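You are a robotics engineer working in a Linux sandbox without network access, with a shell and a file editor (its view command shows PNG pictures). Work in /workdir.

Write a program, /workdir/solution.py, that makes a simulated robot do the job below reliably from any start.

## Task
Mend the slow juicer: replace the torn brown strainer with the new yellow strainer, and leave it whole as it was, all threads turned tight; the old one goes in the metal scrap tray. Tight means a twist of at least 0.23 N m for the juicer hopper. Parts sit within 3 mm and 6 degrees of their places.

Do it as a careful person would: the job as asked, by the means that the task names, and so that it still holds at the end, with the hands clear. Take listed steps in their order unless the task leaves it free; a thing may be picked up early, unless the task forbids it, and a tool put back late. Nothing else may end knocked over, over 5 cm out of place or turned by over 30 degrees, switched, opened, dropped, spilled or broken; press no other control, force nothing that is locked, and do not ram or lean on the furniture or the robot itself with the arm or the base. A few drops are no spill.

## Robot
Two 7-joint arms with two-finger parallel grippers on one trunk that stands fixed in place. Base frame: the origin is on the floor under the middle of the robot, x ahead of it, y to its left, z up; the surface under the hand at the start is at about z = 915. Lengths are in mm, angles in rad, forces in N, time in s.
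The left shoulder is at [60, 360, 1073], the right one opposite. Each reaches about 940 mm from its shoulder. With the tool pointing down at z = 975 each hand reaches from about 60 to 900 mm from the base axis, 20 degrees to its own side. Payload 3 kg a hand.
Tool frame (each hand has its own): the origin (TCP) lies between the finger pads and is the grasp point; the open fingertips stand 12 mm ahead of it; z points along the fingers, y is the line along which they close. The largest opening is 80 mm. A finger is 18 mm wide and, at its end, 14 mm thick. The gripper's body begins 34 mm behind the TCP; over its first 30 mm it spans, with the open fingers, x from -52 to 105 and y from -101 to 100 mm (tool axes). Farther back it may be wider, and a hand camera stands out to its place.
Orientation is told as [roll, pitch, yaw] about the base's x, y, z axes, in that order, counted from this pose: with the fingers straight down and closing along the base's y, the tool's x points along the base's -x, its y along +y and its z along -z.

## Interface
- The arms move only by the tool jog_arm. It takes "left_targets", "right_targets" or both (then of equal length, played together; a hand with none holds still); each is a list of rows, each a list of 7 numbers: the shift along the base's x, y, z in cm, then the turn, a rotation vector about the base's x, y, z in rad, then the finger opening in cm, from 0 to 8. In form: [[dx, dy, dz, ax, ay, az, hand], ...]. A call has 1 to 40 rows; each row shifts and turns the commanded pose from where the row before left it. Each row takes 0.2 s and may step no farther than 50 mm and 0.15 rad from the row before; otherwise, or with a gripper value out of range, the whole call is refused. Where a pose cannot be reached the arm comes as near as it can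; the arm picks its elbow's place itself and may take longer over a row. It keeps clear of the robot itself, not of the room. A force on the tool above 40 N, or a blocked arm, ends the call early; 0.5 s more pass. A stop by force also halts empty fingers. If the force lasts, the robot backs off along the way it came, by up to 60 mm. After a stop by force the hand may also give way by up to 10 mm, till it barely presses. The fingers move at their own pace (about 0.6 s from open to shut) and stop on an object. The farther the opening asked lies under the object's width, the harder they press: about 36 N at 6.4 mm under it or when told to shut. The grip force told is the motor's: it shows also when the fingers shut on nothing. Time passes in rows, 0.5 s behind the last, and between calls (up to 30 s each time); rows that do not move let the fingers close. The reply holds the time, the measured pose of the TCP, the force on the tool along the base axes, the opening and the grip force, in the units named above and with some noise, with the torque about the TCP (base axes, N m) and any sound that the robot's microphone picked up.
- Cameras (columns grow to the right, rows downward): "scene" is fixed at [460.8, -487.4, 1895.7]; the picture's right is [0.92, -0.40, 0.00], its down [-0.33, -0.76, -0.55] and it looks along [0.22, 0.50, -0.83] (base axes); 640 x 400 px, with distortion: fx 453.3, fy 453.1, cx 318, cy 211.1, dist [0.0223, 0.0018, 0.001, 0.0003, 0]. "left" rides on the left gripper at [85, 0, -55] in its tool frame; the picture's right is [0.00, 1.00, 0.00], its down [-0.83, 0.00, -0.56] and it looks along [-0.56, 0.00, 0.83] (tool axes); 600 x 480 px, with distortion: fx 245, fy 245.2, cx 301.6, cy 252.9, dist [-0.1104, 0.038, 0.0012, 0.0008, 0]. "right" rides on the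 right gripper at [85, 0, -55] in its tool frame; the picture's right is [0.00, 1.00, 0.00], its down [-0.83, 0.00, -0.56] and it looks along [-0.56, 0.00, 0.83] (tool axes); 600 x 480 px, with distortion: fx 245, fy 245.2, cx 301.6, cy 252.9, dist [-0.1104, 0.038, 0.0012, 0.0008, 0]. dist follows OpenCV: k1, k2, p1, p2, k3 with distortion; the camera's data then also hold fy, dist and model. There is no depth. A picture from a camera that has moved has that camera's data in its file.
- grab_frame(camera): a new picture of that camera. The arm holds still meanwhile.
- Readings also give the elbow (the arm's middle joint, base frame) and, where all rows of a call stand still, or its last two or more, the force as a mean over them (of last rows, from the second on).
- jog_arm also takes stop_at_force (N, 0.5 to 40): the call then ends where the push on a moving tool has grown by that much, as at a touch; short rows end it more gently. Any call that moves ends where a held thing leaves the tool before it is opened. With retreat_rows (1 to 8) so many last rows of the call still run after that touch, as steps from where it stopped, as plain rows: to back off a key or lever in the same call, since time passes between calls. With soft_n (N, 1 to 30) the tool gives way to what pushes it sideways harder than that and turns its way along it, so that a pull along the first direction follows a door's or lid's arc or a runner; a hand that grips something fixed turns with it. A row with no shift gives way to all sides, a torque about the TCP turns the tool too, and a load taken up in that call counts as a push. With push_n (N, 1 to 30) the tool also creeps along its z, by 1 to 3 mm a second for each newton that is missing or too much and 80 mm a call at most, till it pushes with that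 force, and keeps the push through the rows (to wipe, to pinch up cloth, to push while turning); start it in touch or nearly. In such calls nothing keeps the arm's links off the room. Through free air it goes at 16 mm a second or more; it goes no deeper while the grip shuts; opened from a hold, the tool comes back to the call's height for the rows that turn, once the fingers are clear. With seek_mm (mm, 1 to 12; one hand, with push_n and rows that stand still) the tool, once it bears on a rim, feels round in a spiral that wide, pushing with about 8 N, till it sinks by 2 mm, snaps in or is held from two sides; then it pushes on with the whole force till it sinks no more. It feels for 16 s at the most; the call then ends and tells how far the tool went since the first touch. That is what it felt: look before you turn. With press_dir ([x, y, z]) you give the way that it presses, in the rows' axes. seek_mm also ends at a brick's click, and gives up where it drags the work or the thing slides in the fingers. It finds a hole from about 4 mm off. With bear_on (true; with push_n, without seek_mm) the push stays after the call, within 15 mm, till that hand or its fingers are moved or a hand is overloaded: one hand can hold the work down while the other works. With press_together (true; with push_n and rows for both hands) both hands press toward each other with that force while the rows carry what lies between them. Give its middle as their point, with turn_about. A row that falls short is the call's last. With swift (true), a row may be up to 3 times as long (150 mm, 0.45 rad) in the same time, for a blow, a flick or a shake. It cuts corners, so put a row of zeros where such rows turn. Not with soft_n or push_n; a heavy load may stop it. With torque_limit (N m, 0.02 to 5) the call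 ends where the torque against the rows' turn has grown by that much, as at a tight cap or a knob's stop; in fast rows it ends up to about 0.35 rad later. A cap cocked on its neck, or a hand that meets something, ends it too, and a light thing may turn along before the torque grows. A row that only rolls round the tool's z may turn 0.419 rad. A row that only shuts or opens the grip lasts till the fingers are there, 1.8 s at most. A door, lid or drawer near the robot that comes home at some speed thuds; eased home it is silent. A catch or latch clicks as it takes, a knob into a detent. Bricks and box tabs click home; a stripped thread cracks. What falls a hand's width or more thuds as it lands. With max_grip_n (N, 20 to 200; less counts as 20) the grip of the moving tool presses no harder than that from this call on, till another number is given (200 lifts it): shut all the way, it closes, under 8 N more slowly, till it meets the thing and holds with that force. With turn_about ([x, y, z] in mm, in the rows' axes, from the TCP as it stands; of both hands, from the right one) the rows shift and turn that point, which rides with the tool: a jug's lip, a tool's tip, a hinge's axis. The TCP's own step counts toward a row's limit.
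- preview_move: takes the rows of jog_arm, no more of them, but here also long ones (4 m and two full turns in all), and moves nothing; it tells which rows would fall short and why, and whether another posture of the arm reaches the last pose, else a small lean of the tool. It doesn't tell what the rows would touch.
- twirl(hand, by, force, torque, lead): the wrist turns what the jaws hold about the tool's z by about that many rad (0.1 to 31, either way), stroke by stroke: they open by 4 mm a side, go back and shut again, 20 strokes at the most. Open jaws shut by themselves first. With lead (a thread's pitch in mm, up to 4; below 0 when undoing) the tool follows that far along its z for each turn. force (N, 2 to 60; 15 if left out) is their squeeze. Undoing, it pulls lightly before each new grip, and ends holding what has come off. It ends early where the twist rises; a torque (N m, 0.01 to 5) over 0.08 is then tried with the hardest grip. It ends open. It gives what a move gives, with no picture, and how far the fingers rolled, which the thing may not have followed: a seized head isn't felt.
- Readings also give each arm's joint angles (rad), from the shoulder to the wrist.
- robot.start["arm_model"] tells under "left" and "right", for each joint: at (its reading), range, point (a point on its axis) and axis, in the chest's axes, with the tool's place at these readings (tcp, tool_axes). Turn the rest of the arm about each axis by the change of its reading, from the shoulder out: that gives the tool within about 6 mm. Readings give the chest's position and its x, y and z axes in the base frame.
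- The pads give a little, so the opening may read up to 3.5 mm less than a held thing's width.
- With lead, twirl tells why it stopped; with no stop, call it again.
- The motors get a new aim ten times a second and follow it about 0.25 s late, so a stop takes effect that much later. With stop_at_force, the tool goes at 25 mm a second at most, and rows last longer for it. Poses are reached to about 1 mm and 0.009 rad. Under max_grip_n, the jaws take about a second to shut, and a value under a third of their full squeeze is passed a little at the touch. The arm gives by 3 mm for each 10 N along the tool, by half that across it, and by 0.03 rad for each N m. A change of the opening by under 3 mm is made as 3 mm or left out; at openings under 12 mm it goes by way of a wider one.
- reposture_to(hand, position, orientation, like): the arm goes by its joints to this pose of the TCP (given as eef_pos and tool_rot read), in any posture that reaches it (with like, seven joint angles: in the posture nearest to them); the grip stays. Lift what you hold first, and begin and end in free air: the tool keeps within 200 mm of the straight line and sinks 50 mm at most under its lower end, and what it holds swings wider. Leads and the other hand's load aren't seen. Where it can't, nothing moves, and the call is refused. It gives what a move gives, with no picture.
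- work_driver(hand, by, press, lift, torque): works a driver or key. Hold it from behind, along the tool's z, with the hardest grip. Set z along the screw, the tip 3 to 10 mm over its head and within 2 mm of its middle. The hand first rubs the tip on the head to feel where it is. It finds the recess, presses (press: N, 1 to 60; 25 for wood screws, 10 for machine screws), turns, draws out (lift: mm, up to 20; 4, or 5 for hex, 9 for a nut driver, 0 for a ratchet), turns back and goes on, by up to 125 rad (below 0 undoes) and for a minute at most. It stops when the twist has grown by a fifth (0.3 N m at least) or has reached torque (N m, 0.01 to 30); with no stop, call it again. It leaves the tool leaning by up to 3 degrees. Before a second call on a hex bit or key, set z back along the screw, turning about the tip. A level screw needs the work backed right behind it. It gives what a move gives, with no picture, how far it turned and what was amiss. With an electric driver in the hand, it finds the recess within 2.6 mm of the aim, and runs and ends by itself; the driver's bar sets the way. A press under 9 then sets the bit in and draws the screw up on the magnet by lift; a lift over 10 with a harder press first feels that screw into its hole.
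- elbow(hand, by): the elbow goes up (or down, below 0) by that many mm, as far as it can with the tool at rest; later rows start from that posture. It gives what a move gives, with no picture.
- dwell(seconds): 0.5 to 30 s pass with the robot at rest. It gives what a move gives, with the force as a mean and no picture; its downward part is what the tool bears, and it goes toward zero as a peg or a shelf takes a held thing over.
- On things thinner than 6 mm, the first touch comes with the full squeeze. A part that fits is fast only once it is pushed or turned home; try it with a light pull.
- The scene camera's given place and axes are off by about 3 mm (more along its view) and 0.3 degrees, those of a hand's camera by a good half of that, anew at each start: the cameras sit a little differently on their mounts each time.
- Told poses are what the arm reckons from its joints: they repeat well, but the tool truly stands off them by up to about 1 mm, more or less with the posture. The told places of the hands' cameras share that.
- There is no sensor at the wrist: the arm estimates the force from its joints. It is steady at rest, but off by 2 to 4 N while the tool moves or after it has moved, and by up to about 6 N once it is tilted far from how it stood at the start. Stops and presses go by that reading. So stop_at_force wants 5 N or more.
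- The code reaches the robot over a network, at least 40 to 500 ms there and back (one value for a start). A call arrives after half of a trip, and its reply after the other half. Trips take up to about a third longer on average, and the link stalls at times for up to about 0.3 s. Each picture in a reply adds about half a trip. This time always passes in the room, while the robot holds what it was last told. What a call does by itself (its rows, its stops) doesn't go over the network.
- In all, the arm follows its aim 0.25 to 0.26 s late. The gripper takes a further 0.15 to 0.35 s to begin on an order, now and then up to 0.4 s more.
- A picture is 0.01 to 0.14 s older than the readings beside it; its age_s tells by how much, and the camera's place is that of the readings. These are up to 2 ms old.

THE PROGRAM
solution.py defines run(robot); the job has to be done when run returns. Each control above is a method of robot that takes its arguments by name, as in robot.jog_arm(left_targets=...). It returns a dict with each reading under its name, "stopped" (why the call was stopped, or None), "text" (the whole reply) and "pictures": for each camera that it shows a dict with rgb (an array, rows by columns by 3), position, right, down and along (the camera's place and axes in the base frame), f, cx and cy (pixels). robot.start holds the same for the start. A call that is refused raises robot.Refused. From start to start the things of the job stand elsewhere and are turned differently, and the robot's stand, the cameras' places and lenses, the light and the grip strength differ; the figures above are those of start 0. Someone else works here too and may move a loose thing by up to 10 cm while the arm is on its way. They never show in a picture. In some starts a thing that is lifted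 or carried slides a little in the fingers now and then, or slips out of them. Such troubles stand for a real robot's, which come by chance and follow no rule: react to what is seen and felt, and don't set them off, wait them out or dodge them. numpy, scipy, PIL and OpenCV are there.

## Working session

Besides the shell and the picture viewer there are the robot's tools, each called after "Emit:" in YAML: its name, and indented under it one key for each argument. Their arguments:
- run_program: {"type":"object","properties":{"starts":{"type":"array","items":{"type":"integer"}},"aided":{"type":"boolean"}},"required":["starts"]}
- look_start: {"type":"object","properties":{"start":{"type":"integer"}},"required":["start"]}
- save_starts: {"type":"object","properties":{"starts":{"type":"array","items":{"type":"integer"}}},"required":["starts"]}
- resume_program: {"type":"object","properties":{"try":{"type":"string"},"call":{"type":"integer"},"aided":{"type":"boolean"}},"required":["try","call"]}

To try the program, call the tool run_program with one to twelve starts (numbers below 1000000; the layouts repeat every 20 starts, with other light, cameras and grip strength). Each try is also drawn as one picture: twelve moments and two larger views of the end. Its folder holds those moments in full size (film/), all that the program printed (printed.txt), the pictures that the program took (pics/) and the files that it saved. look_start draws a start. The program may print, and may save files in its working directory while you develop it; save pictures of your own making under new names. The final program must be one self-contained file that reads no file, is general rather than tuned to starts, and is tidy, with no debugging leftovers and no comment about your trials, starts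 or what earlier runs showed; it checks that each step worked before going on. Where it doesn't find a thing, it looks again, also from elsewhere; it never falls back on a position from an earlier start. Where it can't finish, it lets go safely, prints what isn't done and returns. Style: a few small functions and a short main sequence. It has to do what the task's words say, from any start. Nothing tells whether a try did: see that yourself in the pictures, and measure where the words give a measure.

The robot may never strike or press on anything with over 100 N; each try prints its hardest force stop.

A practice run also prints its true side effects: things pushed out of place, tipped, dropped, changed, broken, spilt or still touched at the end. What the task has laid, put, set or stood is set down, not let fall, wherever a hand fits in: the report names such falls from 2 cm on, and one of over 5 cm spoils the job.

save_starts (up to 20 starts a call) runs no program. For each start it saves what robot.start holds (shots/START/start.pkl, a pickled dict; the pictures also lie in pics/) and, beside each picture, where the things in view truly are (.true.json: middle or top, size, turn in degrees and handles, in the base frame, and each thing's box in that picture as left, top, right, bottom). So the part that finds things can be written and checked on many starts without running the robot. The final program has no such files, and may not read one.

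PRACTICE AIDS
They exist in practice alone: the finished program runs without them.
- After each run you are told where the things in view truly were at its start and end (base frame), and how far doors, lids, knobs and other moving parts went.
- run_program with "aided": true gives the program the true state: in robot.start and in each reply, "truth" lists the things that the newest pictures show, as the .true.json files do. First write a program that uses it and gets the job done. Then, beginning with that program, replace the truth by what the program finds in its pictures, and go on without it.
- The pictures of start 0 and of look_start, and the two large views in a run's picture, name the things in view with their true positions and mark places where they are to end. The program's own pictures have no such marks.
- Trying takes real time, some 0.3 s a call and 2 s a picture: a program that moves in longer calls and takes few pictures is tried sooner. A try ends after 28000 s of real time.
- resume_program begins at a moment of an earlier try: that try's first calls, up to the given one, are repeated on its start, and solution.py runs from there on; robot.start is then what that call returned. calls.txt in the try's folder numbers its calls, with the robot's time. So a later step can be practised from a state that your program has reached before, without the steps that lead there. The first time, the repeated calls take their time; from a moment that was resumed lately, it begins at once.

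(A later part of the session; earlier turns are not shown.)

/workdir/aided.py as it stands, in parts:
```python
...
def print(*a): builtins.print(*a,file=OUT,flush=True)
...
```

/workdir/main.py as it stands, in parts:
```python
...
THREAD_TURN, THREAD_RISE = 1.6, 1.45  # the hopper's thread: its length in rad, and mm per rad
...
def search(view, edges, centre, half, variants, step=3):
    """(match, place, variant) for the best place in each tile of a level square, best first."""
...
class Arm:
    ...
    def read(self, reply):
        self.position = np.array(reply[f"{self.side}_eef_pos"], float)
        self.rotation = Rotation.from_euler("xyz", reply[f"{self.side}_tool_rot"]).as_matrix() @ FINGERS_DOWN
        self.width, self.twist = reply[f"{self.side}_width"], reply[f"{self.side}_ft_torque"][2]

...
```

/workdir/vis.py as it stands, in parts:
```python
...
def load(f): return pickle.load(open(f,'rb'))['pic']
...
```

```bash
cd /workdir && for r in runs/02[1-9]_*; do [ -f $r/out.txt ] && echo ${r#runs/} $(grep -B1 TWIST $r/out.txt | grep -v '^--' | head -4 | grep -oE "F=\[[^]]*\] Tz=[-0-9.]*|TWIST .*" | tr '\n' ' '); done | head -40
```

```text
021_start20 F=[2.9, 1.7, 7.6] Tz=-0.18 TWIST -0.18 -73.0 F=[3.5, 2.3, 0.8] Tz=-0.07 TWIST -0.07 -73.0
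021_start26 F=[0.3, 0.3, 8.4] Tz=-0.12 TWIST -0.12 -86.0 F=[0.3, -0.4, -0.6] Tz=-0.04 TWIST -0.04 -86.0
021_start30 F=[-1.4, 1.5, 6.0] Tz=-0.23 TWIST -0.23 -95.0 F=[-4.3, 2.6, -3.4] Tz=-0.14 TWIST -0.14 -95.0
021_start34 F=[-0.5, -0.1, 7.7] Tz=-0.33 TWIST -0.33 -82.0 F=[-0.4, -0.4, -2.3] Tz=0.01 TWIST 0.01 -82.0
021_start38 F=[-0.2, 1.1, 9.3] Tz=0.11 TWIST 0.11 -98.0 F=[-1.2, 2.0, -2.2] Tz=0.11 TWIST 0.11 -98.0
021_start42 F=[1.8, 1.0, 9.2] Tz=-0.2 TWIST -0.20 -95.0 F=[1.3, 1.8, 2.1] Tz=-0.04 TWIST -0.04 -95.0
021_start43 F=[-1.7, -1.5, 7.6] Tz=-0.06 TWIST -0.06 -111.0 F=[-1.0, -2.6, -1.6] Tz=0.1 TWIST 0.10 -111.0
021_start45 F=[2.1, 2.1, 6.9] Tz=-0.33 TWIST -0.33 -83.0 F=[1.9, 0.8, -3.1] Tz=0.07 TWIST 0.07 -83.0
021_start49 F=[-0.3, -2.9, 7.0] Tz=-0.03 TWIST -0.03 -94.0 F=[0.7, -0.5, -1.3] Tz=0.08 TWIST 0.08 -94.0
021_start53 F=[-0.2, 1.1, 5.0] Tz=-0.07 TWIST -0.07 -49.0 F=[0.4, -0.2, -3.7] Tz=0.05 TWIST 0.05 -49.0
021_start56 F=[1.0, -1.9, 7.5] Tz=-0.21 TWIST -0.21 -108.0 F=[0.3, 0.5, -2.2] Tz=-0.06 TWIST -0.06 -108.0
021_start7 F=[0.5, -1.8, 6.9] Tz=-0.17 TWIST -0.17 -157.0 F=[-1.1, -4.3, -0.1] Tz=-0.18 TWIST -0.18 -157.0
022_start26 F=[1.4, 0.2, 9.7] Tz=-0.09 TWIST -0.09 -86.0 F=[-1.5, 0.7, -0.3] Tz=0.01 TWIST 0.01 -86.0
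022_start53
022_start60 F=[0.4, -1.7, 8.2] Tz=-0.03 TWIST -0.03 -73.0 F=[2.7, -3.7, 1.7] Tz=0.06 TWIST 0.06 -73.0
022_start61 F=[-1.8, -2.2, 7.7] Tz=-0.12 TWIST -0.12 -91.0 F=[0.9, 0.3, -1.8] Tz=0.0 TWIST 0.00 -91.0
022_start64 F=[0.0, 0.5, 10.4] Tz=-0.28 TWIST -0.28 -70.0 F=[-1.1, 2.0, -0.9] Tz=-0.03 TWIST -0.03 -70.0
022_start66 F=[0.6, 1.7, 7.6] Tz=-0.22 TWIST -0.22 -86.0 F=[3.9, -2.2, -0.2] Tz=-0.12 TWIST -0.12 -86.0
022_start67 F=[2.1, 1.9, 8.6] Tz=-0.21 TWIST -0.21 -157.0 F=[-0.7, -0.5, -0.7] Tz=0.08 TWIST 0.08 -157.0
022_start68 F=[1.2, 1.1, 5.4] Tz=-0.26 TWIST -0.26 -74.0 F=[2.8, -2.5, -2.6] Tz=-0.04 TWIST -0.04 -74.0
022_start70 F=[0.4, 4.0, 3.8] Tz=0.02 TWIST 0.02 -95.0 F=[1.3, -0.4, -2.6] Tz=0.2 TWIST 0.20 -95.0
022_start71 F=[-0.1, 1.0, 8.5] Tz=-0.26 TWIST -0.26 -89.0 F=[0.7, -0.1, -3.6] Tz=-0.06 TWIST -0.06 -89.0
022_start75 F=[0.7, -1.0, 7.9] Tz=-0.19 TWIST -0.19 -68.0 F=[-5.3, 2.7, 1.1] Tz=-0.14 TWIST -0.14 -68.0
022_start77 F=[1.2, 2.8, 7.1] Tz=-0.42 TWIST -0.42 -126.0 F=[1.1, 2.5, -2.7] Tz=-0.07 TWIST -0.07 -126.0
023_start12 F=[0.5, 0.3, 7.6] Tz=-0.28 TWIST -0.28 -98.0 F=[0.2, -0.2, -1.4] Tz=-0.02 TWIST -0.02 -98.0
023_start38 F=[0.5, 3.7, 8.0] Tz=-0.06 TWIST -0.06 -98.0 F=[2.5, 1.6, -1.9] Tz=-0.01 TWIST -0.01 -98.0
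023_start53 F=[-1.7, 1.4, 6.8] Tz=-0.07 TWIST -0.07 -49.0 F=[0.7, 1.2, -4.2] Tz=0.02 TWIST 0.02 -49.0
023_start66 F=[1.2, 2.0, 8.0] Tz=-0.28 TWIST -0.28 -86.0 F=[-0.5, -1.0, -1.3] Tz=-0.22 TWIST -0.22 -86.0
023_start67 F=[0.0, -2.7, 7.0] Tz=-0.26 TWIST -0.26 -157.0 F=[-1.8, 1.8, -0.5] Tz=0.01 TWIST 0.01 -157.0
023_start7 F=[-1.6, 2.1, 7.1] Tz=-0.29 TWIST -0.29 -157.0 F=[0.0, -4.7, -0.5] Tz=0.06 TWIST 0.06 -157.0
026_start0 F=[3.4, -0.4, 9.9] Tz=-0.22 TWIST -0.22 -73.0 F=[1.4, 0.5, -1.6] Tz=-0.14 TWIST -0.14 -73.0
026_start1 F=[1.7, 1.5, 8.3] Tz=-0.15 TWIST -0.15 -91.0 F=[-0.7, 2.9, -1.1] Tz=-0.04 TWIST -0.04 -91.0
026_start12 F=[0.1, 0.7, 7.2] Tz=-0.11 TWIST -0.11 -98.0 F=[-1.8, 3.0, -1.1] Tz=-0.08 TWIST -0.08 -98.0
026_start2 F=[-1.6, -2.9, 7.0] Tz=-0.13 TWIST -0.13 -95.0 F=[-0.5, 0.6, -3.2] Tz=-0.17 TWIST -0.17 -95.0
026_start3 F=[3.5, 0.5, 8.3] Tz=-0.02 TWIST -0.02 -111.0 F=[-0.2, -0.4, -1.6] Tz=-0.04 TWIST -0.04 -111.0
026_start4 F=[-1.2, 1.2, 8.8] Tz=-0.09 TWIST -0.09 -70.0 F=[-2.7, 1.0, -1.6] Tz=0.1 TWIST 0.10 -70.0
026_start5 F=[1.0, 1.7, 7.5] Tz=-0.19 TWIST -0.19 -83.0 F=[-1.8, 3.1, -2.6] Tz=-0.1 TWIST -0.10 -83.0
026_start7 F=[1.4, -3.8, 8.2] Tz=-0.13 TWIST -0.13 -157.0 F=[-0.4, -1.5, -1.3] Tz=-0.09 TWIST -0.09 -157.0
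026_start8 F=[3.5, 4.7, 7.9] Tz=-0.1 TWIST -0.10 -74.0 F=[1.0, 4.7, 0.5] Tz=-0.08 TWIST -0.08 -74.0
027_start0 F=[4.0, 3.0, 7.6] Tz=-0.13 TWIST -0.13 -73.0 F=[1.8, -1.3, -1.1] Tz=-0.04 TWIST -0.04 -73.0
```

```bash
cd /workdir && for r in 003 004 005 006 007 008; do echo "== $r"; head -c 700 runs/${r}_start0/printed.txt; echo; done; echo; cat runs/006_start0/printed.txt | cut -c1-170 | tail -62
```

```text
== 003
r t=3.1 p=[605.0, -140.1, 1300.8] r=[0.0, -0.004, 1.575] F=[0.0, 0.3, 0.3] T=[-0.15, -0.09, -0.09] w=80.0 g=0.1 j7=-1.176 stop=None
r t=4.4 p=[604.9, -101.8, 1250.2] r=[0.0, -0.499, 1.569] F=[-1.4, -1.9, 0.4] T=[0.25, 0.05, -0.2] w=80.0 g=0.1 j7=-1.358 stop=None
l t=6.5 p=[604.4, 88.7, 1279.8] r=[0.002, -0.001, 0.0] F=[0.4, -0.8, 1.3] T=[0.02, -0.01, -0.09] w=50.0 g=0.0 j7=0.496 stop=None
l t=7.5 p=[605.1, 89.7, 1213.2] r=[-0.002, -0.002, 0.0] F=[1.3, -0.7, 1.8] T=[0.24, 0.19, 0.07] w=50.0 g=0.0 j7=0.485 stop=None
l t=9.6 p=[605.5, 89.6, 1212.8] r=[-0.004, -0.002, 0.0] F=[1.2, 0.1, 1.4] T=[0.16, 0.15, 0.03] w=24.5 g=28.4 j7=0.485 stop=None
l t=12.1 p=[605.2, 89.8, 1292.9] r=[-0.002, -0.002, 
== 004
dwell {'seconds': 1} l t=41.2 p=[605.0, 88.9, 1180.7] r=[-0.002, 0.001, 1.796] F=[2.5, 0.5, 9.8] T=[-0.03, 0.66, -0.05] w=54.0 g=35.6 j7=2.059 stop=None
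l t=43.0 p=[605.3, 88.8, 1184.5] r=[-0.002, 0.001, 1.796] F=[1.3, -0.8, -0.6] T=[0.22, 0.35, 0.02] w=54.0 g=35.9 j7=2.059 stop=None
   hopper [606.0, 89.0, 1158.0] 30.0 0 [1116.0, 1201.0] base [605.0, 88.0, 1017.0] -73.0
l t=44.7 p=[605.4, 88.8, 1184.4] r=[-0.002, 0.001, 1.796] F=[1.1, -1.3, 0.1] T=[0.28, 0.37, 0.01] w=80.0 g=0.1 j7=2.059 stop=None
r t=45.6 p=[605.5, -171.7, 1249.9] r=[0.0, -0.501, 1.569] F=[-1.2, -0.4, -1.5] T=[0.2, 0.18, 0.1] w=80.0 g=0.0 j7=-1.473 stop=None
l t=48.8 p=[605.1, 89.6, 1180.3] r=[-0.005, 0.0, -0.003] F=[1.7, 
== 005
l t=60.0 p=[604.9, 89.1, 1256.5] r=[0.002, 0.001, -1.697] F=[2.6, 0.6, -1.4] T=[0.13, 0.23, 0.01] w=54.0 g=36.3 j7=-1.325 stop=None
     {'name': 'slow juicer', 'centre': [605.0, 88.0, 1017.0], 'size': [229.0, 156.0, 205.0], 'yaw': -73.0, 'tilt': 0, 'foot_top_z': [915.0, 1120.0]}
     {'name': 'new yellow strainer', 'centre': [564.0, 348.0, 960.0], 'size': [100.0, 100.0, 72.0], 'yaw': -91.0, 'tilt': 0, 'foot_top_z': [924.0, 996.0]}
     {'name': 'juicer auger', 'centre': [605.0, 89.0, 1092.0], 'size': [60.0, 60.0, 72.0], 'yaw': -73.0, 'tilt': 0, 'foot_top_z': [1056.0, 1128.0]}
     {'name': 'juicer pusher', 'centre': [734.0, 289.0, 955.0], 'size': [56.0, 56.0, 80.0], 'yaw': -73.0, 'tilt': 0,
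== 006
l t=59.6 p=[605.2, 89.2, 1221.8] r=[0.002, 0.002, -1.697] F=[0.9, -1.3, -3.9] T=[0.32, 0.25, 0.01] w=54.0 g=35.7 j7=-1.318 stop=None
l t=62.7 p=[605.6, 89.6, 1222.1] r=[-0.003, -0.004, 0.0] F=[0.6, -0.7, -2.5] T=[0.2, 0.02, -0.1] w=54.0 g=35.9 j7=0.339 stop=None
r t=64.5 p=[604.7, -41.7, 1129.7] r=[0.0, -0.907, 1.573] F=[-2.0, -1.6, 0.1] T=[0.38, 0.09, -0.09] w=80.0 g=0.0 j7=-1.785 stop=None
     {'name': 'slow juicer', 'centre': [605.0, 88.0, 1017.0], 'size': [229.0, 156.0, 205.0], 'yaw': -73.0, 'tilt': 0, 'foot_top_z': [915.0, 1120.0]}
     {'name': 'new yellow strainer', 'centre': [564.0, 348.0, 960.0], 'size': [100.0, 100.0, 72.0], 'yaw': -91.0, 'tilt': 0, 'foot_top_z': [924.0, 996.0]}
 
== 007
l t=109.8 p=[605.1, 89.0, 1150.5] r=[0.0, 0.002, -0.004] F=[2.5, -1.2, 1.2] T=[0.13, 0.18, -0.09] w=45.2 g=0.0 j7=0.298 stop=None
l t=112.6 p=[605.3, 88.6, 1119.7] r=[0.0, 0.0, -0.004] F=[1.8, -1.2, 0.3] T=[0.35, 0.22, -0.04] w=45.2 g=0.0 j7=0.291 stop=None
l t=114.3 p=[605.2, 88.5, 1119.7] r=[0.0, 0.0, -0.004] F=[1.8, -1.3, 0.4] T=[0.36, 0.21, -0.03] w=54.3 g=0.1 j7=0.291 stop=None
l t=115.4 p=[605.2, 88.5, 1119.7] r=[0.0, 0.0, -0.004] F=[1.8, -1.2, 0.4] T=[0.35, 0.22, -0.03] w=58.3 g=0.0 j7=0.291 stop=None
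l t=116.6 p=[605.2, 88.5, 1119.9] r=[0.0, 0.0, -0.004] F=[1.3, -0.9, 1.3] T=[0.34, 0.21, -0.03] w=61.8 g=0.0 j7=0.293 stop=None
    torn brown strainer ([605.0, 89.0, 1082.0], -73.0, 0, 
== 008
r t=140.3 p=[604.8, 78.9, 1199.7] r=[-0.007, 0.004, 1.569] F=[0.2, 0.3, -0.2] T=[-0.13, -0.06, -0.01] w=80.0 g=0.0 j7=-0.841 stop=None
r t=143.3 p=[500.1, -379.9, 1300.5] r=[0.007, -0.007, 0.0] F=[1.1, -0.6, 1.2] T=[0.06, 0.14, -0.09] w=80.0 g=0.1 j7=-0.014 stop=None
l t=145.7 p=[540.1, -109.9, 1214.5] r=[0.005, -0.002, 0.0] F=[4.0, -0.8, -0.5] T=[0.14, 0.53, 0.09] w=65.7 g=0.1 j7=0.578 stop=None
l t=147.6 p=[568.6, -215.2, 1040.3] r=[0.002, 0.0, -0.002] F=[0.3, 0.0, -0.2] T=[0.07, 0.03, -0.03] w=65.7 g=0.1 j7=0.661 stop=None
l t=148.5 p=[569.2, -214.5, 1004.7] r=[0.002, 0.002, -0.002] F=[0.3, 0.7, 0.8] T=[-0.16, 0.02, -0.2] w=65.7 g=0.1 j7=0.632 stop=None
l t=150.5 p=[569.7, -215.1, 992.7] 

l t=78.4 p=[789.2, 410.7, 1123.7] r=[0.002, -0.005, 0.005] F=[1.1, -0.4, 0.3] T=[0.13, 0.09, 0.08] w=80.0 g=0.0 j7=-0.29 stop=None
l t=80.1 p=[599.9, 298.6, 1199.3] r=[0.003, -0.007, 0.004] F=[3.6, -1.2, -0.1] T=[0.13, 0.27, -0.02] w=80.0 g=0.1 j7=0.237 stop=None
l t=81.7 p=[604.7, 90.3, 1199.8] r=[0.007, -0.005, 0.007] F=[2.4, -1.3, 0.5] T=[0.18, 0.25, -0.01] w=40.1 g=0.0 j7=0.319 stop=None
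l t=82.7 p=[605.1, 89.6, 1140.2] r=[0.003, -0.005, 0.005] F=[2.5, -0.1, 2.0] T=[0.09, 0.36, 0.1] w=40.1 g=0.2 j7=0.314 stop=None
l t=84.2 p=[605.2, 87.5, 1119.1] r=[0.003, -0.005, 0.005] F=[1.8, -2.5, 3.3] T=[0.37, 0.14, -0.01] w=40.1 g=0.1 j7=0.311 stop=None
l t=86.2 p=[604.9, 88.4, 1119.9] r=[0.004, -0.007, 0.006] F=[2.6, -0.3, 2.4] T=[0.13, 0.15, -0.02] w=17.3 g=28.8 j7=0.311 stop=None
l t=89.3 p=[605.4, 88.2, 1209.4] r=[0.005, -0.005, 0.005] F=[0.5, 0.7, -3.2] T=[-0.07, 0.22, -0.24] w=17.3 g=29.0 j7=0.321 stop=None
r t=91.2 p=[603.8, 8.8, 1164.4] r=[-0.002, -0.899, 1.569] F=[-1.8, -1.1, -1.5] T=[0.37, 0.19, -0.23] w=80.0 g=0.0 j7=-1.649 stop=None
     {'name': 'slow juicer', 'centre': [605.0, 88.0, 1017.0], 'size': [229.0, 156.0, 205.0], 'yaw': -73.0, 'tilt': 0, 'foot_top_z': [915.0, 1120.0]}
     {'name': 'new yellow strainer', 'centre': [564.0, 348.0, 960.0], 'size': [100.0, 100.0, 72.0], 'yaw': -91.0, 'tilt': 0, 'foot_top_z': [924.0, 996.0]}
     {'name': 'juicer auger', 'centre': [605.0, 89.0, 1182.0], 'size': [60.0, 60.0, 72.0], 'yaw': -73.0, 'tilt': 0, 'foot_top_z': [1145.0, 1218.0]}
     {'name': 'juicer pusher', 'centre': [734.0, 289.0, 955.0], 'size': [56.0, 56.0, 80.0], 'yaw': -73.0, 'tilt': 0, 'foot_top_z': [915.0, 995.0]}
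     {'name': 'juicer hopper', 'centre': [790.0, 411.0, 957.0], 'size': [147.0, 147.0, 85.0], 'yaw': 144.0, 'tilt': 0, 'foot_top_z': [915.0, 1000.0]}
     {'name': 'torn brown strainer', 'centre': [605.0, 89.0, 1082.0], 'size': [100.0, 100.0, 72.0], 'yaw': -73.0, 'tilt': 0, 'foot_top_z': [1046.0, 1118.0]}
r t=92.9 p=[604.5, -171.4, 1250.3] r=[0.005, -0.506, 1.574] F=[-0.9, -0.2, -0.8] T=[0.21, 0.2, 0.18] w=80.0 g=0.0 j7=-1.48 stop=None
l t=94.1 p=[639.5, 199.7, 1204.8] r=[0.0, -0.002, 0.0] F=[-0.3, -1.0, -1.0] T=[0.17, -0.04, 0.17] w=17.3 g=28.1 j7=0.124 stop=None
l t=95.2 p=[720.0, 200.4, 1160.3] r=[0.0, -0.003, 0.002] F=[1.9, 0.0, 0.0] T=[0.24, 0.36, -0.09] w=17.3 g=28.6 j7=0.002 stop=None
l t=96.2 p=[779.6, 179.8, 1140.8] r=[-0.002, -0.002, 0.0] F=[1.9, -0.1, 0.8] T=[0.11, 0.15, -0.01] w=17.3 g=28.5 j7=0.061 stop=None
l t=98.2 p=[780.6, 180.4, 989.1] r=[0.0, -0.003, 0.002] F=[0.6, -1.7, -1.4] T=[0.31, -0.06, 0.02] w=17.3 g=28.4 j7=-0.03 stop=None
l t=99.9 p=[781.3, 180.3, 978.4] r=[0.0, -0.003, 0.002] F=[2.2, 0.2, 3.0] T=[-0.02, 0.0, 0.09] w=17.3 g=28.1 j7=-0.033 stop=stopped in row 6 (left hand): the force on the
   >> ["stopped in row 6 (left hand): the force on the tool changed by as much as was asked; the commanded pose now lies on the row's line, as far along as the tool got"]
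l t=101.5 p=[781.3, 180.3, 978.4] r=[0.0, -0.003, 0.002] F=[2.1, 1.1, 2.2] T=[-0.06, 0.04, 0.1] w=40.3 g=0.1 j7=-0.033 stop=None
l t=102.4 p=[781.0, 180.3, 1028.1] r=[0.0, -0.003, 0.002] F=[1.5, 0.0, -0.6] T=[0.02, 0.25, 0.01] w=40.3 g=0.1 j7=-0.007 stop=None
     {'name': 'slow juicer', 'centre': [605.0, 88.0, 1017.0], 'size': [229.0, 156.0, 205.0], 'yaw': -73.0, 'tilt': 0, 'foot_top_z': [915.0, 1120.0]}
     {'name': 'new yellow strainer', 'centre': [564.0, 348.0, 960.0], 'size': [100.0, 100.0, 72.0], 'yaw': -91.0, 'tilt': 0, 'foot_top_z': [924.0, 996.0]}
     {'name': 'juicer auger', 'centre': [781.0, 181.0, 951.0], 'size': [60.0, 60.0, 72.0], 'yaw': -73.0, 'tilt': 0, 'foot_top_z': [915.0, 987.0]}
     {'name': 'juicer pusher', 'centre': [734.0, 289.0, 955.0], 'size': [56.0, 56.0, 80.0], 'yaw': -73.0, 'tilt': 0, 'foot_top_z': [915.0, 995.0]}
     {'name': 'juicer hopper', 'centre': [790.0, 411.0, 957.0], 'size': [147.0, 147.0, 85.0], 'yaw': 144.0, 'tilt': 0, 'foot_top_z': [915.0, 1000.0]}
     {'name': 'torn brown strainer', 'centre': [605.0, 89.0, 1082.0], 'size': [100.0, 100.0, 72.0], 'yaw': -73.0, 'tilt': 0, 'foot_top_z': [1046.0, 1118.0]}
l t=103.9 p=[759.4, 200.3, 1160.4] r=[0.0, -0.005, 0.002] F=[2.5, -0.1, 1.7] T=[0.11, 0.16, -0.08] w=40.3 g=0.2 j7=0.012 stop=None
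l t=105.8 p=[641.3, 198.6, 1205.1] r=[0.0, -0.004, 0.002] F=[3.1, 0.1, 0.2] T=[0.06, 0.43, 0.03] w=40.3 g=0.1 j7=0.133 stop=None
l t=108.2 p=[623.8, 90.1, 1169.4] r=[0.0, 0.403, 0.002] F=[1.8, 0.5, 0.1] T=[-0.06, 0.27, 0.03] w=40.3 g=0.0 j7=0.223 stop=None
l t=109.8 p=[605.0, 135.3, 1160.8] r=[0.004, -0.003, -0.004] F=[1.7, -2.0, 1.3] T=[0.27, 0.11, -0.03] w=12.5 g=0.0 j7=0.288 stop=None
l t=111.0 p=[605.6, 136.7, 1136.1] r=[0.0, 0.002, 0.003] F=[1.8, -1.7, 2.7] T=[0.29, 0.22, 0.08] w=12.5 g=0.0 j7=0.283 stop=None
l t=112.5 p=[605.4, 136.4, 1131.9] r=[0.0, 0.002, 0.003] F=[0.9, -0.5, 0.9] T=[0.2, 0.14, 0.0] w=12.5 g=0.1 j7=0.283 stop=stopped in row 4 (left hand): the force on the t
   >> ["stopped in row 4 (left hand): the force on the tool changed by as much as was asked; the commanded pose now lies on the row's line, as far along as the tool got"]
l t=114.7 p=[605.5, 136.5, 1131.9] r=[0.0, 0.002, 0.003] F=[0.9, -0.4, 0.6] T=[0.2, 0.14, 0.01] w=0.0 g=14.8 j7=0.281 stop=None
     {'name': 'slow juicer', 'centre': [605.0, 88.0, 1017.0], 'size': [229.0, 156.0, 205.0], 'yaw': -73.0, 'tilt': 0, 'foot_top_z': [915.0, 1120.0]}
     {'name': 'new yellow strainer', 'centre': [564.0, 348.0, 960.0], 'size': [100.0, 100.0, 72.0], 'yaw': -91.0, 'tilt': 0, 'foot_top_z': [924.0, 996.0]}
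     {'name': 'juicer auger', 'centre': [781.0, 181.0, 951.0], 'size': [60.0, 60.0, 72.0], 'yaw': -73.0, 'tilt': 0, 'foot_top_z': [915.0, 987.0]}
     {'name': 'juicer pusher', 'centre': [734.0, 289.0, 955.0], 'size': [56.0, 56.0, 80.0], 'yaw': -73.0, 'tilt': 0, 'foot_top_z': [915.0, 995.0]}
     {'name': 'juicer hopper', 'centre': [790.0, 411.0, 957.0], 'size': [147.0, 147.0, 85.0], 'yaw': 144.0, 'tilt': 0, 'foot_top_z': [915.0, 1000.0]}
     {'name': 'torn brown strainer', 'centre': [605.0, 89.0, 1082.0], 'size': [100.0, 100.0, 72.0], 'yaw': -73.0, 'tilt': 0, 'foot_top_z': [1046.0, 1118.0]}
l t=116.4 p=[605.5, 136.2, 1147.1] r=[0.0, 0.002, 0.003] F=[1.5, 0.6, 0.1] T=[0.16, 0.07, -0.19] w=0.0 g=14.3 j7=0.29 stop=None
l t=119.4 p=[605.0, 136.5, 1231.3] r=[0.0, 0.002, 0.003] F=[1.8, -0.8, -1.3] T=[0.15, 0.34, -0.04] w=0.0 g=14.5 j7=0.291 stop=None
     {'name': 'slow juicer', 'centre': [605.0, 88.0, 1017.0], 'size': [229.0, 156.0, 205.0], 'yaw': -73.0, 'tilt': 0, 'foot_top_z': [915.0, 1120.0]}
     {'name': 'new yellow strainer', 'centre': [564.0, 348.0, 960.0], 'size': [100.0, 100.0, 72.0], 'yaw': -91.0, 'tilt': 0, 'foot_top_z': [924.0, 996.0]}
     {'name': 'juicer auger', 'centre': [781.0, 181.0, 951.0], 'size': [60.0, 60.0, 72.0], 'yaw': -73.0, 'tilt': 0, 'foot_top_z': [915.0, 987.0]}
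     {'name': 'juicer pusher', 'centre': [734.0, 289.0, 955.0], 'size': [56.0, 56.0, 80.0], 'yaw': -73.0, 'tilt': 0, 'foot_top_z': [915.0, 995.0]}
     {'name': 'juicer hopper', 'centre': [790.0, 411.0, 957.0], 'size': [147.0, 147.0, 85.0], 'yaw': 144.0, 'tilt': 0, 'foot_top_z': [915.0, 1000.0]}
     {'name': 'torn brown strainer', 'centre': [605.0, 89.0, 1082.0], 'size': [100.0, 100.0, 72.0], 'yaw': -73.0, 'tilt': 0, 'foot_top_z': [1046.0, 1118.0]}
r t=121.2 p=[606.0, -20.3, 1165.5] r=[0.002, -0.897, 1.569] F=[-3.3, -1.3, -1.1] T=[0.41, 0.01, -0.16] w=80.0 g=0.2 j7=-1.681 stop=None
     {'name': 'slow juicer', 'centre': [605.0, 88.0, 1017.0], 'size': [229.0, 156.0, 205.0], 'yaw': -73.0, 'tilt': 0, 'foot_top_z': [915.0, 1120.0]}
     {'name': 'new yellow strainer', 'centre': [564.0, 348.0, 960.0], 'size': [100.0, 100.0, 72.0], 'yaw': -91.0, 'tilt': 0, 'foot_top_z': [924.0, 996.0]}
     {'name': 'juicer auger', 'centre': [781.0, 181.0, 951.0], 'size': [60.0, 60.0, 72.0], 'yaw': -73.0, 'tilt': 0, 'foot_top_z': [915.0, 987.0]}
     {'name': 'juicer pusher', 'centre': [734.0, 289.0, 955.0], 'size': [56.0, 56.0, 80.0], 'yaw': -73.0, 'tilt': 0, 'foot_top_z': [915.0, 995.0]}
     {'name': 'juicer hopper', 'centre': [790.0, 411.0, 957.0], 'size': [147.0, 147.0, 85.0], 'yaw': 144.0, 'tilt': 0, 'foot_top_z': [915.0, 1000.0]}
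     {'name': 'torn brown strainer', 'centre': [605.0, 89.0, 1082.0], 'size': [100.0, 100.0, 72.0], 'yaw': -73.0, 'tilt': 0, 'foot_top_z': [1046.0, 1118.0]}
l t=122.9 p=[605.4, 336.6, 1231.0] r=[-0.003, 0.001, 0.002] F=[1.5, -0.2, 0.0] T=[0.09, 0.11, 0.13] w=0.0 g=14.5 j7=0.131 stop=None
r t=124.7 p=[604.5, -11.0, 1199.4] r=[0.005, -0.401, 1.571] F=[-0.4, 0.2, -0.3] T=[0.06, -0.01, 0.01] w=80.0 g=0.1 j7=-1.185 stop=None
r t=126.8 p=[605.3, 97.8, 1165.3] r=[-0.002, 0.195, 1.573] F=[1.4, 0.0, 0.8] T=[-0.04, 0.07, -0.1] w=80.0 g=0.0 j7=-0.852 stop=None
r t=128.5 p=[605.1, 79.9, 1150.1] r=[-0.002, 0.003, 1.569] F=[2.1, 0.2, 0.3] T=[-0.13, 0.17, -0.09] w=80.0 g=0.1 j7=-0.845 stop=None
```

```bash
cd /workdir && cat runs/005_start0/printed.txt | grep -v "{'name'" | cut -c1-150 | tail -36; echo ======; cat runs/003_start0/printed.txt | grep -v "{'name'" | cut -c1-150 | sed -n 14,45p
```

```text
l t=60.0 p=[604.9, 89.1, 1256.5] r=[0.002, 0.001, -1.697] F=[2.6, 0.6, -1.4] T=[0.13, 0.23, 0.01] w=54.0 g=36.3 j7=-1.325 stop=None
l t=63.2 p=[605.2, 88.5, 1256.3] r=[0.005, -0.002, 0.0] F=[3.1, 0.9, -0.4] T=[0.04, 0.4, -0.18] w=54.0 g=35.8 j7=0.326 stop=None
l t=65.3 p=[711.7, 130.0, 1258.3] r=[0.0, -0.004, 0.005] F=[2.3, -0.7, -1.1] T=[0.16, 0.21, -0.07] w=54.0 g=36.4 j7=0.246 stop=None
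l t=67.5 p=[761.3, 149.0, 1048.0] r=[-0.002, 0.025, -0.004] F=[1.8, 0.7, -2.2] T=[0.14, -0.01, 0.23] w=53.4 g=33.5 j7=0.066 stop=stopped in row 7 (lef
   >> ['stops so far: 1, the hardest at 101 N', 'stopped in row 7 (left hand): the force on the tool passed its limit at 101 N (the readings are from 
l t=68.9 p=[761.3, 148.6, 1043.9] r=[-0.005, 0.018, -0.006] F=[3.1, 0.7, -1.3] T=[0.17, 0.17, -0.03] w=53.4 g=33.2 j7=0.063 stop=stopped in row 4 (lef
   >> ['stops so far: 1, the hardest at 101 N', "stopped in row 4 (left hand): the force on the tool changed by as much as was asked; the commanded po
l t=70.4 p=[760.8, 148.7, 1044.4] r=[-0.007, 0.021, -0.007] F=[2.7, 1.0, 1.3] T=[0.01, 0.22, -0.03] w=80.0 g=0.1 j7=0.061 stop=None
   >> ['stops so far: 1, the hardest at 101 N']
l t=72.1 p=[764.6, 148.4, 1170.3] r=[-0.002, 0.016, -0.005] F=[1.9, 0.0, -0.5] T=[0.03, 0.26, 0.07] w=80.0 g=0.0 j7=0.194 stop=None
   >> ['stops so far: 1, the hardest at 101 N']
l t=73.9 p=[605.4, 90.5, 1259.0] r=[-0.004, 0.016, -0.002] F=[0.6, -1.0, 1.0] T=[0.17, 0.07, -0.14] w=80.0 g=0.1 j7=0.356 stop=None
   >> ['stops so far: 1, the hardest at 101 N']
l t=75.0 p=[605.3, 88.2, 1179.8] r=[-0.005, 0.019, -0.003] F=[3.1, -0.7, 2.8] T=[0.15, 0.37, 0.07] w=80.0 g=0.0 j7=0.358 stop=None
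   >> ['stops so far: 1, the hardest at 101 N']
l t=76.1 p=[664.2, 88.9, 1200.0] r=[-0.005, 0.019, -0.003] F=[0.7, -0.4, -1.4] T=[0.15, 0.18, 0.0] w=80.0 g=0.0 j7=0.258 stop=None
   >> ['stops so far: 1, the hardest at 101 N']
l t=78.1 p=[625.2, 89.1, 1169.8] r=[0.002, 0.396, -0.002] F=[0.8, 0.2, 0.4] T=[0.24, 0.37, -0.05] w=80.0 g=0.0 j7=0.271 stop=None
   >> ['stops so far: 1, the hardest at 101 N']
l t=79.4 p=[606.4, 89.3, 1299.4] r=[-0.003, 0.009, 0.004] F=[1.6, -0.7, 0.1] T=[-0.03, 0.09, 0.09] w=80.0 g=0.1 j7=0.34 stop=None
   >> ['stops so far: 1, the hardest at 101 N']
r t=80.7 p=[604.6, -11.4, 1180.8] r=[-0.004, -0.399, 1.569] F=[-1.0, -0.6, -1.1] T=[0.03, 0.21, 0.02] w=80.0 g=0.0 j7=-1.192 stop=None
   >> ['stops so far: 1, the hardest at 101 N']
r t=82.2 p=[604.7, -171.0, 1250.3] r=[0.002, -0.504, 1.574] F=[0.1, -0.1, -1.7] T=[0.24, 0.22, 0.0] w=80.0 g=0.0 j7=-1.48 stop=None
   >> ['stops so far: 1, the hardest at 101 N']
l t=84.3 p=[605.0, 89.1, 1161.2] r=[-0.005, 0.003, 0.002] F=[3.0, -2.2, 1.1] T=[0.41, 0.27, -0.15] w=40.1 g=0.1 j7=0.375 stop=None
   >> ['stops so far: 1, the hardest at 101 N']
l t=86.7 p=[604.9, 89.3, 1119.9] r=[-0.005, 0.003, 0.002] F=[1.0, 0.8, 0.5] T=[0.0, 0.18, -0.04] w=40.1 g=0.0 j7=0.37 stop=None
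   >> ['stops so far: 1, the hardest at 101 N']
l t=88.7 p=[605.0, 89.1, 1119.8] r=[-0.005, 0.003, 0.002] F=[1.8, 1.0, 0.8] T=[-0.03, 0.26, -0.02] w=17.3 g=28.7 j7=0.37 stop=None
   >> ['stops so far: 1, the hardest at 101 N']
l t=91.7 p=[604.4, 89.0, 1209.1] r=[-0.005, 0.003, 0.002] F=[0.4, -1.1, -1.1] T=[0.1, 0.11, -0.06] w=17.3 g=29.5 j7=0.382 stop=None
   >> ['stops so far: 1, the hardest at 101 N']
======
l t=25.8 p=[604.9, 88.9, 1279.5] r=[0.005, 0.0, 0.004] F=[1.0, 0.8, 0.8] T=[-0.11, 0.3, -0.09] w=80.0 g=0.0 j7=0.489 stop=None
l t=27.1 p=[605.1, 88.9, 1178.9] r=[0.002, 0.0, 0.003] F=[1.2, 0.3, 0.0] T=[0.09, 0.17, 0.01] w=80.0 g=0.0 j7=0.482 stop=None
l t=29.1 p=[605.4, 88.7, 1178.5] r=[-0.003, 0.004, -0.002] F=[0.7, 0.2, 0.0] T=[0.02, 0.17, 0.02] w=54.0 g=36.0 j7=0.473 stop=None
l t=30.8 p=[605.4, 88.8, 1178.9] r=[-0.004, 0.004, 0.295] F=[1.4, -0.8, 2.3] T=[0.17, 0.27, 0.02] w=54.0 g=36.0 j7=0.768 stop=None
l t=32.5 p=[605.0, 89.1, 1179.1] r=[-0.002, 0.004, 0.601] F=[1.4, -1.6, 2.3] T=[0.38, 0.05, 0.21] w=54.0 g=35.6 j7=1.073 stop=None
l t=34.2 p=[604.9, 89.2, 1179.4] r=[-0.002, 0.002, 0.897] F=[2.7, -0.3, 3.6] T=[0.09, 0.21, -0.05] w=54.0 g=35.4 j7=1.368 stop=None
l t=35.8 p=[604.7, 89.2, 1179.8] r=[0.0, 0.002, 1.197] F=[0.3, 0.6, 2.5] T=[-0.14, 0.12, 0.03] w=54.0 g=36.0 j7=1.669 stop=None
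l t=37.5 p=[604.6, 89.2, 1180.2] r=[0.0, 0.0, 1.496] F=[2.7, 0.6, 4.6] T=[0.04, 0.25, 0.01] w=54.0 g=35.8 j7=1.965 stop=None
l t=39.5 p=[604.7, 89.1, 1180.6] r=[0.0, 0.002, 1.796] F=[1.5, -2.0, 8.3] T=[0.51, 0.17, -0.05] w=54.0 g=35.9 j7=2.059 stop=None
```

```bash
cd /workdir && cat > tw_tail.py <<'EOF'


def run(robot):
    arm = Arm(robot, "left"); arm.opening = 0
    y0 = robot.start["left_tool_rot"][2]
    def step(angle, sink=0.0):
        r = robot.jog_arm(left_targets=[[0, 0, (-sink + THREAD_RISE * angle) / 10, 0, 0, angle, 0]] + [[0] * 7] * 3)
        tr = {t["name"]: t.get("yaw") for t in r.get("truth") or []}
        return r, tr
    def sweep(name, angle, n):
        out = []
        for _ in range(n):
            r, tr = step(angle)
            out.append("%+.1f:%+.2f(%s/%s)" % (np.degrees(r["left_tool_rot"][2] - y0), r["left_ft_torque"][2],
                       int(tr.get("juicer hopper", 0)), int(tr.get("slow juicer", 0))))
        print(name, "Fz", r["left_wrist_force"][2], " ".join(out))
    step(0, 5)
    sweep("undo pressed", 0.015, 18)
    sweep("do pressed", -0.015, 26)
    step(0, -5)
    sweep("undo free", 0.015, 22)
    sweep("do free", -0.015, 26)
EOF
cat main.py tw_tail.py > solution.py; sed -n '185,232p' runs/030_start100/calls.txt | tr '\n' ';'
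```

```text
185 357.8 s jog_arm;186 362.4 s jog_arm;187 366.0 s jog_arm;188 367.0 s jog_arm;189 367.2 s grab_frame;190 370.0 s jog_arm;191 371.2 s jog_arm;192 373.5 s jog_arm;193 377.3 s jog_arm;194 378.5 s jog_arm;195 379.7 s jog_arm;196 382.1 s jog_arm;197 383.7 s jog_arm;198 384.6 s jog_arm;199 385.6 s jog_arm;200 386.6 s jog_arm;201 386.8 s grab_frame;202 388.9 s jog_arm;203 394.9 s jog_arm;204 396.1 s jog_arm;205 397.1 s jog_arm;206 397.4 s grab_frame;207 399.4 s jog_arm;208 400.4 s jog_arm;209 401.4 s jog_arm;210 402.4 s jog_arm;211 403.4 s jog_arm;212 404.3 s jog_arm;213 406.5 s jog_arm;214 408.1 s jog_arm;215 409.9 s jog_arm;216 410.8 s jog_arm;217 411.1 s grab_frame;218 413.4 s jog_arm;219 419.1 s jog_arm;220 420.1 s jog_arm;221 421.1 s jog_arm;222 421.4 s grab_frame;223 423.3 s jog_arm;224 424.2 s jog_arm;225 425.2 s jog_arm;226 430.9 s jog_arm;227 432.5 s jog_arm;228 433.8 s jog_arm;229 434.8 s jog_arm;230 435.8 s jog_arm;231 436.1 s grab_frame;232 439.6 s jog_arm;
```

Emit:
resume_program:
  try: "030_start100"
  call: 49
  aided: true

```text
start 100: the program ran to its end; ended at 244 s after 94 calls; force stops 0; side effects: juicer hopper is still touched; picture: runs/031_start100/film.png
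truly, at the start (base frame, mm): slow juicer middle [605.0, 88.0, 1017.0], turned -73.0 degrees; new yellow strainer middle [564.0, 348.0, 960.0], turned -91.0 degrees; juicer pusher middle [605.0, 89.0, 1180.0], turned -73.0 degrees; juicer hopper middle [605.0, 89.0, 1152.0], turned -73.0 degrees; torn brown strainer middle [605.0, 89.0, 1082.0], turned -73.0 degrees; scrap tray top [569.0, -218.0, 919.0], turned -122.0 degrees
truly, at the end (base frame, mm): slow juicer middle [605.0, 88.0, 1017.0], turned -78.0 degrees; new yellow strainer middle [564.0, 348.0, 960.0], turned -91.0 degrees; juicer pusher middle [781.0, 523.0, 955.0], turned -34.0 degrees; juicer hopper middle [604.0, 89.0, 1152.0], turned -78.0 degrees; torn brown strainer middle [604.0, 89.0, 1082.0], turned -78.0 degrees; scrap tray top [569.0, -218.0, 919.0], turned -122.0 degrees; small white board middle [564.0, 348.0, 919.0], turned -91.0 degrees; metal scrap tray middle [569.0, -218.0, 929.0], turned -122.0 degrees
truly, parts that move: hand coffee mill crank turns from 0 (shut) to 360 (open) degrees: 0 at the start, 0 to 0 on the way, 0 at the end; salad spinner lid turns from 0 (shut) to 100 (open) degrees: -0 at the start, -0 to -0 on the way, -0 at the end; hand coffee mill grounds drawer slides from 0 (shut) to 75 (open) mm: 0 at the start, 0 to 0 on the way, 0 at the end; salad spinner basket turns from 0 (shut) to 90 (open) degrees: 0 at the start, 0 to 0 on the way, 0 at the end
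undo pressed Fz 9.1 +0.6:-0.05(-72/-73) +1.2:-0.07(-72/-73) +2.1:+0.01(-71/-73) +3.0:+0.02(-70/-73) +4.0:-0.08(-69/-73) +4.5:-0.05(-69/-73) +5.6:-0.13(-67/-73) +6.4:-0.10(-67/-73) +7.4:-0.17(-66/-73) +8.0:-0.20(-65/-73) +9.0:-0.16(-64/-73) +10.0:-0.25(-63/-73) +10.8:-0.20(-62/-73) +11.8:-0.09(-61/-73) +12.5:-0.14(-61/-73) +13.2:-0.13(-60/-73) +14.3:-0.10(-59/-73) +15.0:-0.08(-58/-73)
do pressed Fz 8.3 +14.7:+0.23(-58/-73) +14.0:+0.17(-59/-73) +13.3:+0.13(-60/-73) +12.6:+0.15(-60/-73) +11.5:+0.26(-62/-73) +10.8:+0.33(-62/-73) +10.3:+0.32(-63/-73) +9.1:+0.34(-64/-73) +8.5:+0.34(-64/-73) +7.6:+0.40(-65/-73) +6.6:+0.41(-66/-73) +5.7:+0.46(-67/-73) +4.8:+0.40(-68/-73) +3.9:+0.51(-69/-73) +3.4:+0.54(-69/-73) +2.3:+0.48(-71/-73) +1.5:+0.49(-71/-73) +0.6:+0.40(-72/-73) -0.2:+0.54(-73/-73) -1.0:+0.53(-73/-73) -1.3:+0.78(-73/-73) -1.6:+1.08(-73/-73) -2.7:+1.11(-73/-73) -3.7:+1.04(-74/-74) -4.1:+1.14(-74/-74) -5.6:+1.00(-74/-74)
undo free Fz 0.4 -5.7:+0.51(-74/-74) -5.6:+0.04(-74/-74) -4.5:-0.03(-73/-74) -3.9:+0.01(-73/-74) -2.9:-0.03(-72/-74) -2.3:-0.04(-71/-74) -1.1:-0.03(-70/-74) -0.5:-0.04(-69/-74) +0.6:-0.14(-68/-74) +1.3:-0.10(-68/-74) +2.4:-0.11(-66/-74) +3.2:-0.15(-66/-74) +3.8:-0.16(-65/-74) +5.0:-0.13(-64/-74) +5.7:-0.10(-63/-74) +6.5:-0.01(-62/-74) +7.4:-0.05(-62/-74) +8.3:+0.02(-61/-74) +9.1:+0.01(-60/-74) +10.0:+0.13(-59/-74) +10.9:+0.04(-58/-74) +11.8:+0.09(-57/-74)
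do free Fz 0.5 +11.6:+0.33(-58/-74) +10.7:+0.31(-58/-74) +9.9:+0.30(-59/-74) +8.9:+0.28(-60/-74) +8.1:+0.33(-61/-74) +7.4:+0.24(-62/-74) +6.5:+0.34(-63/-74) +5.6:+0.41(-63/-74) +4.9:+0.40(-64/-74) +3.7:+0.36(-65/-74) +3.0:+0.45(-66/-74) +2.2:+0.46(-67/-74) +1.5:+0.45(-67/-74) +0.5:+0.41(-69/-74) -0.3:+0.45(-69/-74) -1.4:+0.39(-70/-74) -2.0:+0.37(-71/-74) -3.0:+0.34(-72/-74) -3.6:+0.34(-73/-74) -4.6:+0.41(-74/-74) -5.4:+0.47(-74/-74) -5.4:+0.97(-75/-75) -6.6:+0.72(-76/-76) -7.7:+0.71(-77/-77) -7.8:+0.94(-77/-77) -9.0:+0.97(-78/-78)
```

```bash
cd /workdir && cp main.py solution.py && python3 - <<'EOF'
import glob,re,pickle
for r in sorted(glob.glob('runs/02[1-9]_*')):
    try: t=open(r+'/out.txt').read()
    except: continue
    if '> tighten' not in t: continue
    L=t.split('\n'); i=max(k for k,l in enumerate(L) if l.startswith('> tighten'))
    pre=[l for l in L[:i] if 'TWIST' in l]
    seq=[]; k=i+1
    y0=float(re.search(r'r=\[[^,]*, [^,]*, ([^\]]*)\]',L[i-1]).group(1))
    while k+1<len(L) and 'TWIST' in L[k+1]:
        y=float(re.search(r'r=\[[^,]*, [^,]*, ([^\]]*)\]',L[k]).group(1)); fz=re.search(r'F=\[[^,]*, [^,]*, ([^\]]*)\]',L[k]).group(1)
        seq.append('%.2f:%s/%s'%((y-y0+3.1416)%6.2832-3.1416,L[k+1].split()[1],L[k+1].split()[2][:-2])); k+=2
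    d=pickle.load(open(r+'/log.pkl','rb')); tr={}
    for e in d:
        for x in e['truth']: tr[x['name']]=x.get('yaw')
    print(r[5:],'base0',pre[0].split()[2],pre[1].split()[2],'|',' '.join(seq),'Fz',fz,'| end',tr['slow juicer'],'rel',(tr['juicer hopper']-tr['slow juicer']+180)%360-180)
EOF
```

```text
021_start20 base0 -73.0 -73.0 | -1.58:0.58/-73 -1.63:0.81/-76 -1.70:0.54/-80 Fz 10.2 | end -80.0 rel 4.0
021_start30 base0 -95.0 -95.0 | -1.59:0.18/-98 -1.65:0.10/-98 -1.71:0.26/-99 -1.76:0.35/-102 -1.81:0.75/-103 Fz 7.4 | end -103.0 rel 1.0
021_start34 base0 -82.0 -82.0 | -1.58:0.43/-82 -1.64:0.56/-83 -1.70:0.49/-84 Fz 6.5 | end -84.0 rel 2.0
021_start38 base0 -98.0 -98.0 | -1.59:0.64/-98 -1.65:0.40/-98 -1.71:0.73/-98 Fz 8.4 | end -98.0 rel 1.0
021_start42 base0 -95.0 -95.0 | -1.59:0.14/-96 -1.65:0.26/-96 -1.71:0.32/-96 -1.76:0.51/-97 Fz 9.5 | end -97.0 rel 2.0
021_start43 base0 -111.0 -111.0 | -1.59:0.20/-112 -1.64:0.57/-113 -1.70:0.50/-114 Fz 12.8 | end -114.0 rel 1.0
021_start45 base0 -83.0 -83.0 | -1.59:0.47/-84 -1.63:0.92/-84 -1.69:1.03/-86 Fz 9.2 | end -86.0 rel 1.0
021_start49 base0 -94.0 -94.0 | -1.60:0.57/-94 -1.64:0.44/-95 -1.70:0.93/-95 Fz 6.9 | end -95.0 rel 2.0
021_start53 base0 -49.0 -49.0 | -1.59:0.45/-49 -1.64:0.63/-49 -1.71:0.58/-50 Fz 6.5 | end -50.0 rel 0.0
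021_start56 base0 -108.0 -108.0 | -1.59:0.19/-110 -1.64:0.56/-111 -1.69:0.70/-114 Fz 8.4 | end -114.0 rel 0.0
021_start7 base0 -157.0 -157.0 | -1.58:0.56/-157 -1.63:0.60/-160 -1.70:0.72/-164 Fz 9.0 | end -164.0 rel 1.0
022_start26 base0 -86.0 -86.0 | -1.58:0.39/-86 -1.64:0.43/-88 -1.70:0.71/-89 Fz 8.3 | end -89.0 rel 1.0
022_start60 base0 -73.0 -73.0 | -1.59:0.20/-73 -1.63:0.73/-75 -1.70:0.45/-78 Fz 11.6 | end -78.0 rel 1.0
022_start61 base0 -91.0 -91.0 | -1.58:0.33/-91 -1.63:0.68/-93 -1.69:0.75/-96 Fz 11.7 | end -96.0 rel 1.0
022_start64 base0 -70.0 -70.0 | -1.58:0.50/-70 -1.63:0.99/-70 -1.69:0.96/-73 Fz 12.6 | end -73.0 rel 0.0
022_start66 base0 -86.0 -86.0 | -1.58:0.72/-102 -1.64:0.87/-105 -1.69:1.01/-108 Fz 8.6 | end -108.0 rel 3.0
022_start67 base0 -157.0 -157.0 | -1.59:0.23/-158 -1.64:0.73/-159 -1.70:0.67/-161 Fz 7.4 | end -161.0 rel 1.0
022_start68 base0 -74.0 -74.0 | -1.58:0.33/-74 -1.64:0.57/-75 -1.70:0.48/-77 Fz 7.1 | end -77.0 rel 0.0
022_start70 base0 -95.0 -95.0 | -1.59:0.28/-97 -1.64:0.54/-97 -1.70:0.26/-98 -1.76:0.59/-100 Fz 6.5 | end -100.0 rel 1.0
022_start71 base0 -89.0 -89.0 | -1.59:0.28/-91 -1.64:0.28/-93 -1.70:0.56/-96 Fz 10.6 | end -96.0 rel 1.0
022_start75 base0 -68.0 -68.0 | -1.59:0.12/-68 -1.64:0.56/-68 -1.71:0.51/-69 Fz 10.0 | end -69.0 rel 1.0
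022_start77 base0 -126.0 -126.0 | -1.59:0.22/-126 -1.64:0.43/-128 -1.70:0.48/-130 Fz 5.9 | end -130.0 rel 1.0
023_start12 base0 -98.0 -98.0 | -1.58:0.27/-98 -1.65:0.34/-98 -1.69:0.80/-99 Fz 8.8 | end -99.0 rel 0.0
023_start38 base0 -98.0 -98.0 | -1.58:0.61/-98 -1.64:0.73/-98 -1.71:0.45/-99 Fz 8.2 | end -99.0 rel 1.0
023_start53 base0 -49.0 -49.0 | -1.59:0.65/-49 -1.64:0.91/-49 -1.70:0.76/-50 Fz 8.0 | end -50.0 rel 1.0
023_start66 base0 -86.0 -86.0 | -1.59:0.30/-86 -1.64:0.78/-89 -1.70:0.79/-92 Fz 6.6 | end -92.0 rel 1.0
023_start67 base0 -157.0 -157.0 | -1.59:0.56/-157 -1.65:0.44/-159 -1.70:0.74/-160 Fz 10.9 | end -160.0 rel 2.0
026_start12 base0 -98.0 -98.0 | -1.59:0.25/-98 -1.65:0.30/-99 -1.70:0.58/-99 Fz 8.2 | end -100.0 rel 2.0
026_start4 base0 -70.0 -70.0 | -1.59:0.45/-71 -1.64:0.82/-73 -1.70:0.71/-75 Fz 8.6 | end -75.0 rel 1.0
026_start5 base0 -83.0 -83.0 | -1.59:0.47/-83 -1.64:0.79/-86 -1.70:0.71/-89 Fz 7.3 | end -89.0 rel 1.0
026_start7 base0 -157.0 -157.0 | -1.58:0.54/-157 -1.64:0.68/-161 -1.69:0.87/-163 Fz 6.4 | end -163.0 rel 0.0
027_start0 base0 -73.0 -73.0 | -1.58:0.58/-73 -1.63:0.94/-75 -1.70:0.53/-78 Fz 9.3 | end -78.0 rel 6.0
027_start10 base0 -95.0 -95.0 | -1.59:0.47/-95 -1.64:0.54/-95 -1.69:0.96/-97 Fz 9.1 | end -97.0 rel 1.0
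027_start13 base0 -49.0 -49.0 | -1.58:0.49/-49 -1.63:0.96/-51 -1.69:0.94/-53 Fz 11.5 | end -53.0 rel 1.0
027_start14 base0 -82.0 -82.0 | -1.59:0.60/-83 -1.64:0.82/-86 -1.70:0.63/-89 Fz 9.6 | end -89.0 rel 1.0
027_start15 base0 -68.0 -68.0 | -1.58:0.38/-68 -1.64:0.13/-72 -1.70:0.42/-75 -1.75:0.73/-77 Fz 9.9 | end -77.0 rel 1.0
027_start6 base0 -86.0 -86.0 | -1.58:0.48/-86 -1.64:0.75/-89 -1.69:0.76/-90 Fz 8.6 | end -90.0 rel 3.0
028_start11 base0 -89.0 -89.0 | -1.59:0.40/-89 -1.63:0.93/-90 -1.70:0.55/-91 Fz 9.2 | end -91.0 rel 44.0
028_start16 base0 -107.0 -107.0 | -1.58:0.27/-108 -1.64:0.60/-108 -1.70:0.48/-109 Fz 7.2 | end -109.0 rel 2.0
028_start21 base0 -91.0 -91.0 | -1.59:0.27/-91 -1.64:0.80/-93 -1.69:0.92/-96 Fz 10.6 | end -96.0 rel 2.0
029_start19 base0 -74.0 -74.0 | -1.58:0.35/-74 -1.63:0.87/-76 -1.70:0.59/-80 Fz 11.2 | end -80.0 rel 1.0
029_start23 base0 -111.0 -111.0 | -1.59:0.10/-111 -1.65:0.20/-111 -1.69:0.66/-111 Fz 9.5 | end -111.0 rel 1.0
029_start27 base0 -157.0 -157.0 | -1.58:0.58/-157 -1.64:0.63/-160 -1.70:0.56/-164 Fz 10.1 | end -164.0 rel 2.0
029_start28 base0 -74.0 -74.0 | -1.59:0.44/-74 -1.64:0.74/-77 -1.70:0.78/-80 Fz 9.3 | end -80.0 rel 1.0
029_start9 base0 -94.0 -94.0 | -1.58:0.24/-94 -1.63:0.56/-95 -1.70:0.62/-96 Fz 6.7 | end -96.0 rel 4.0
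```

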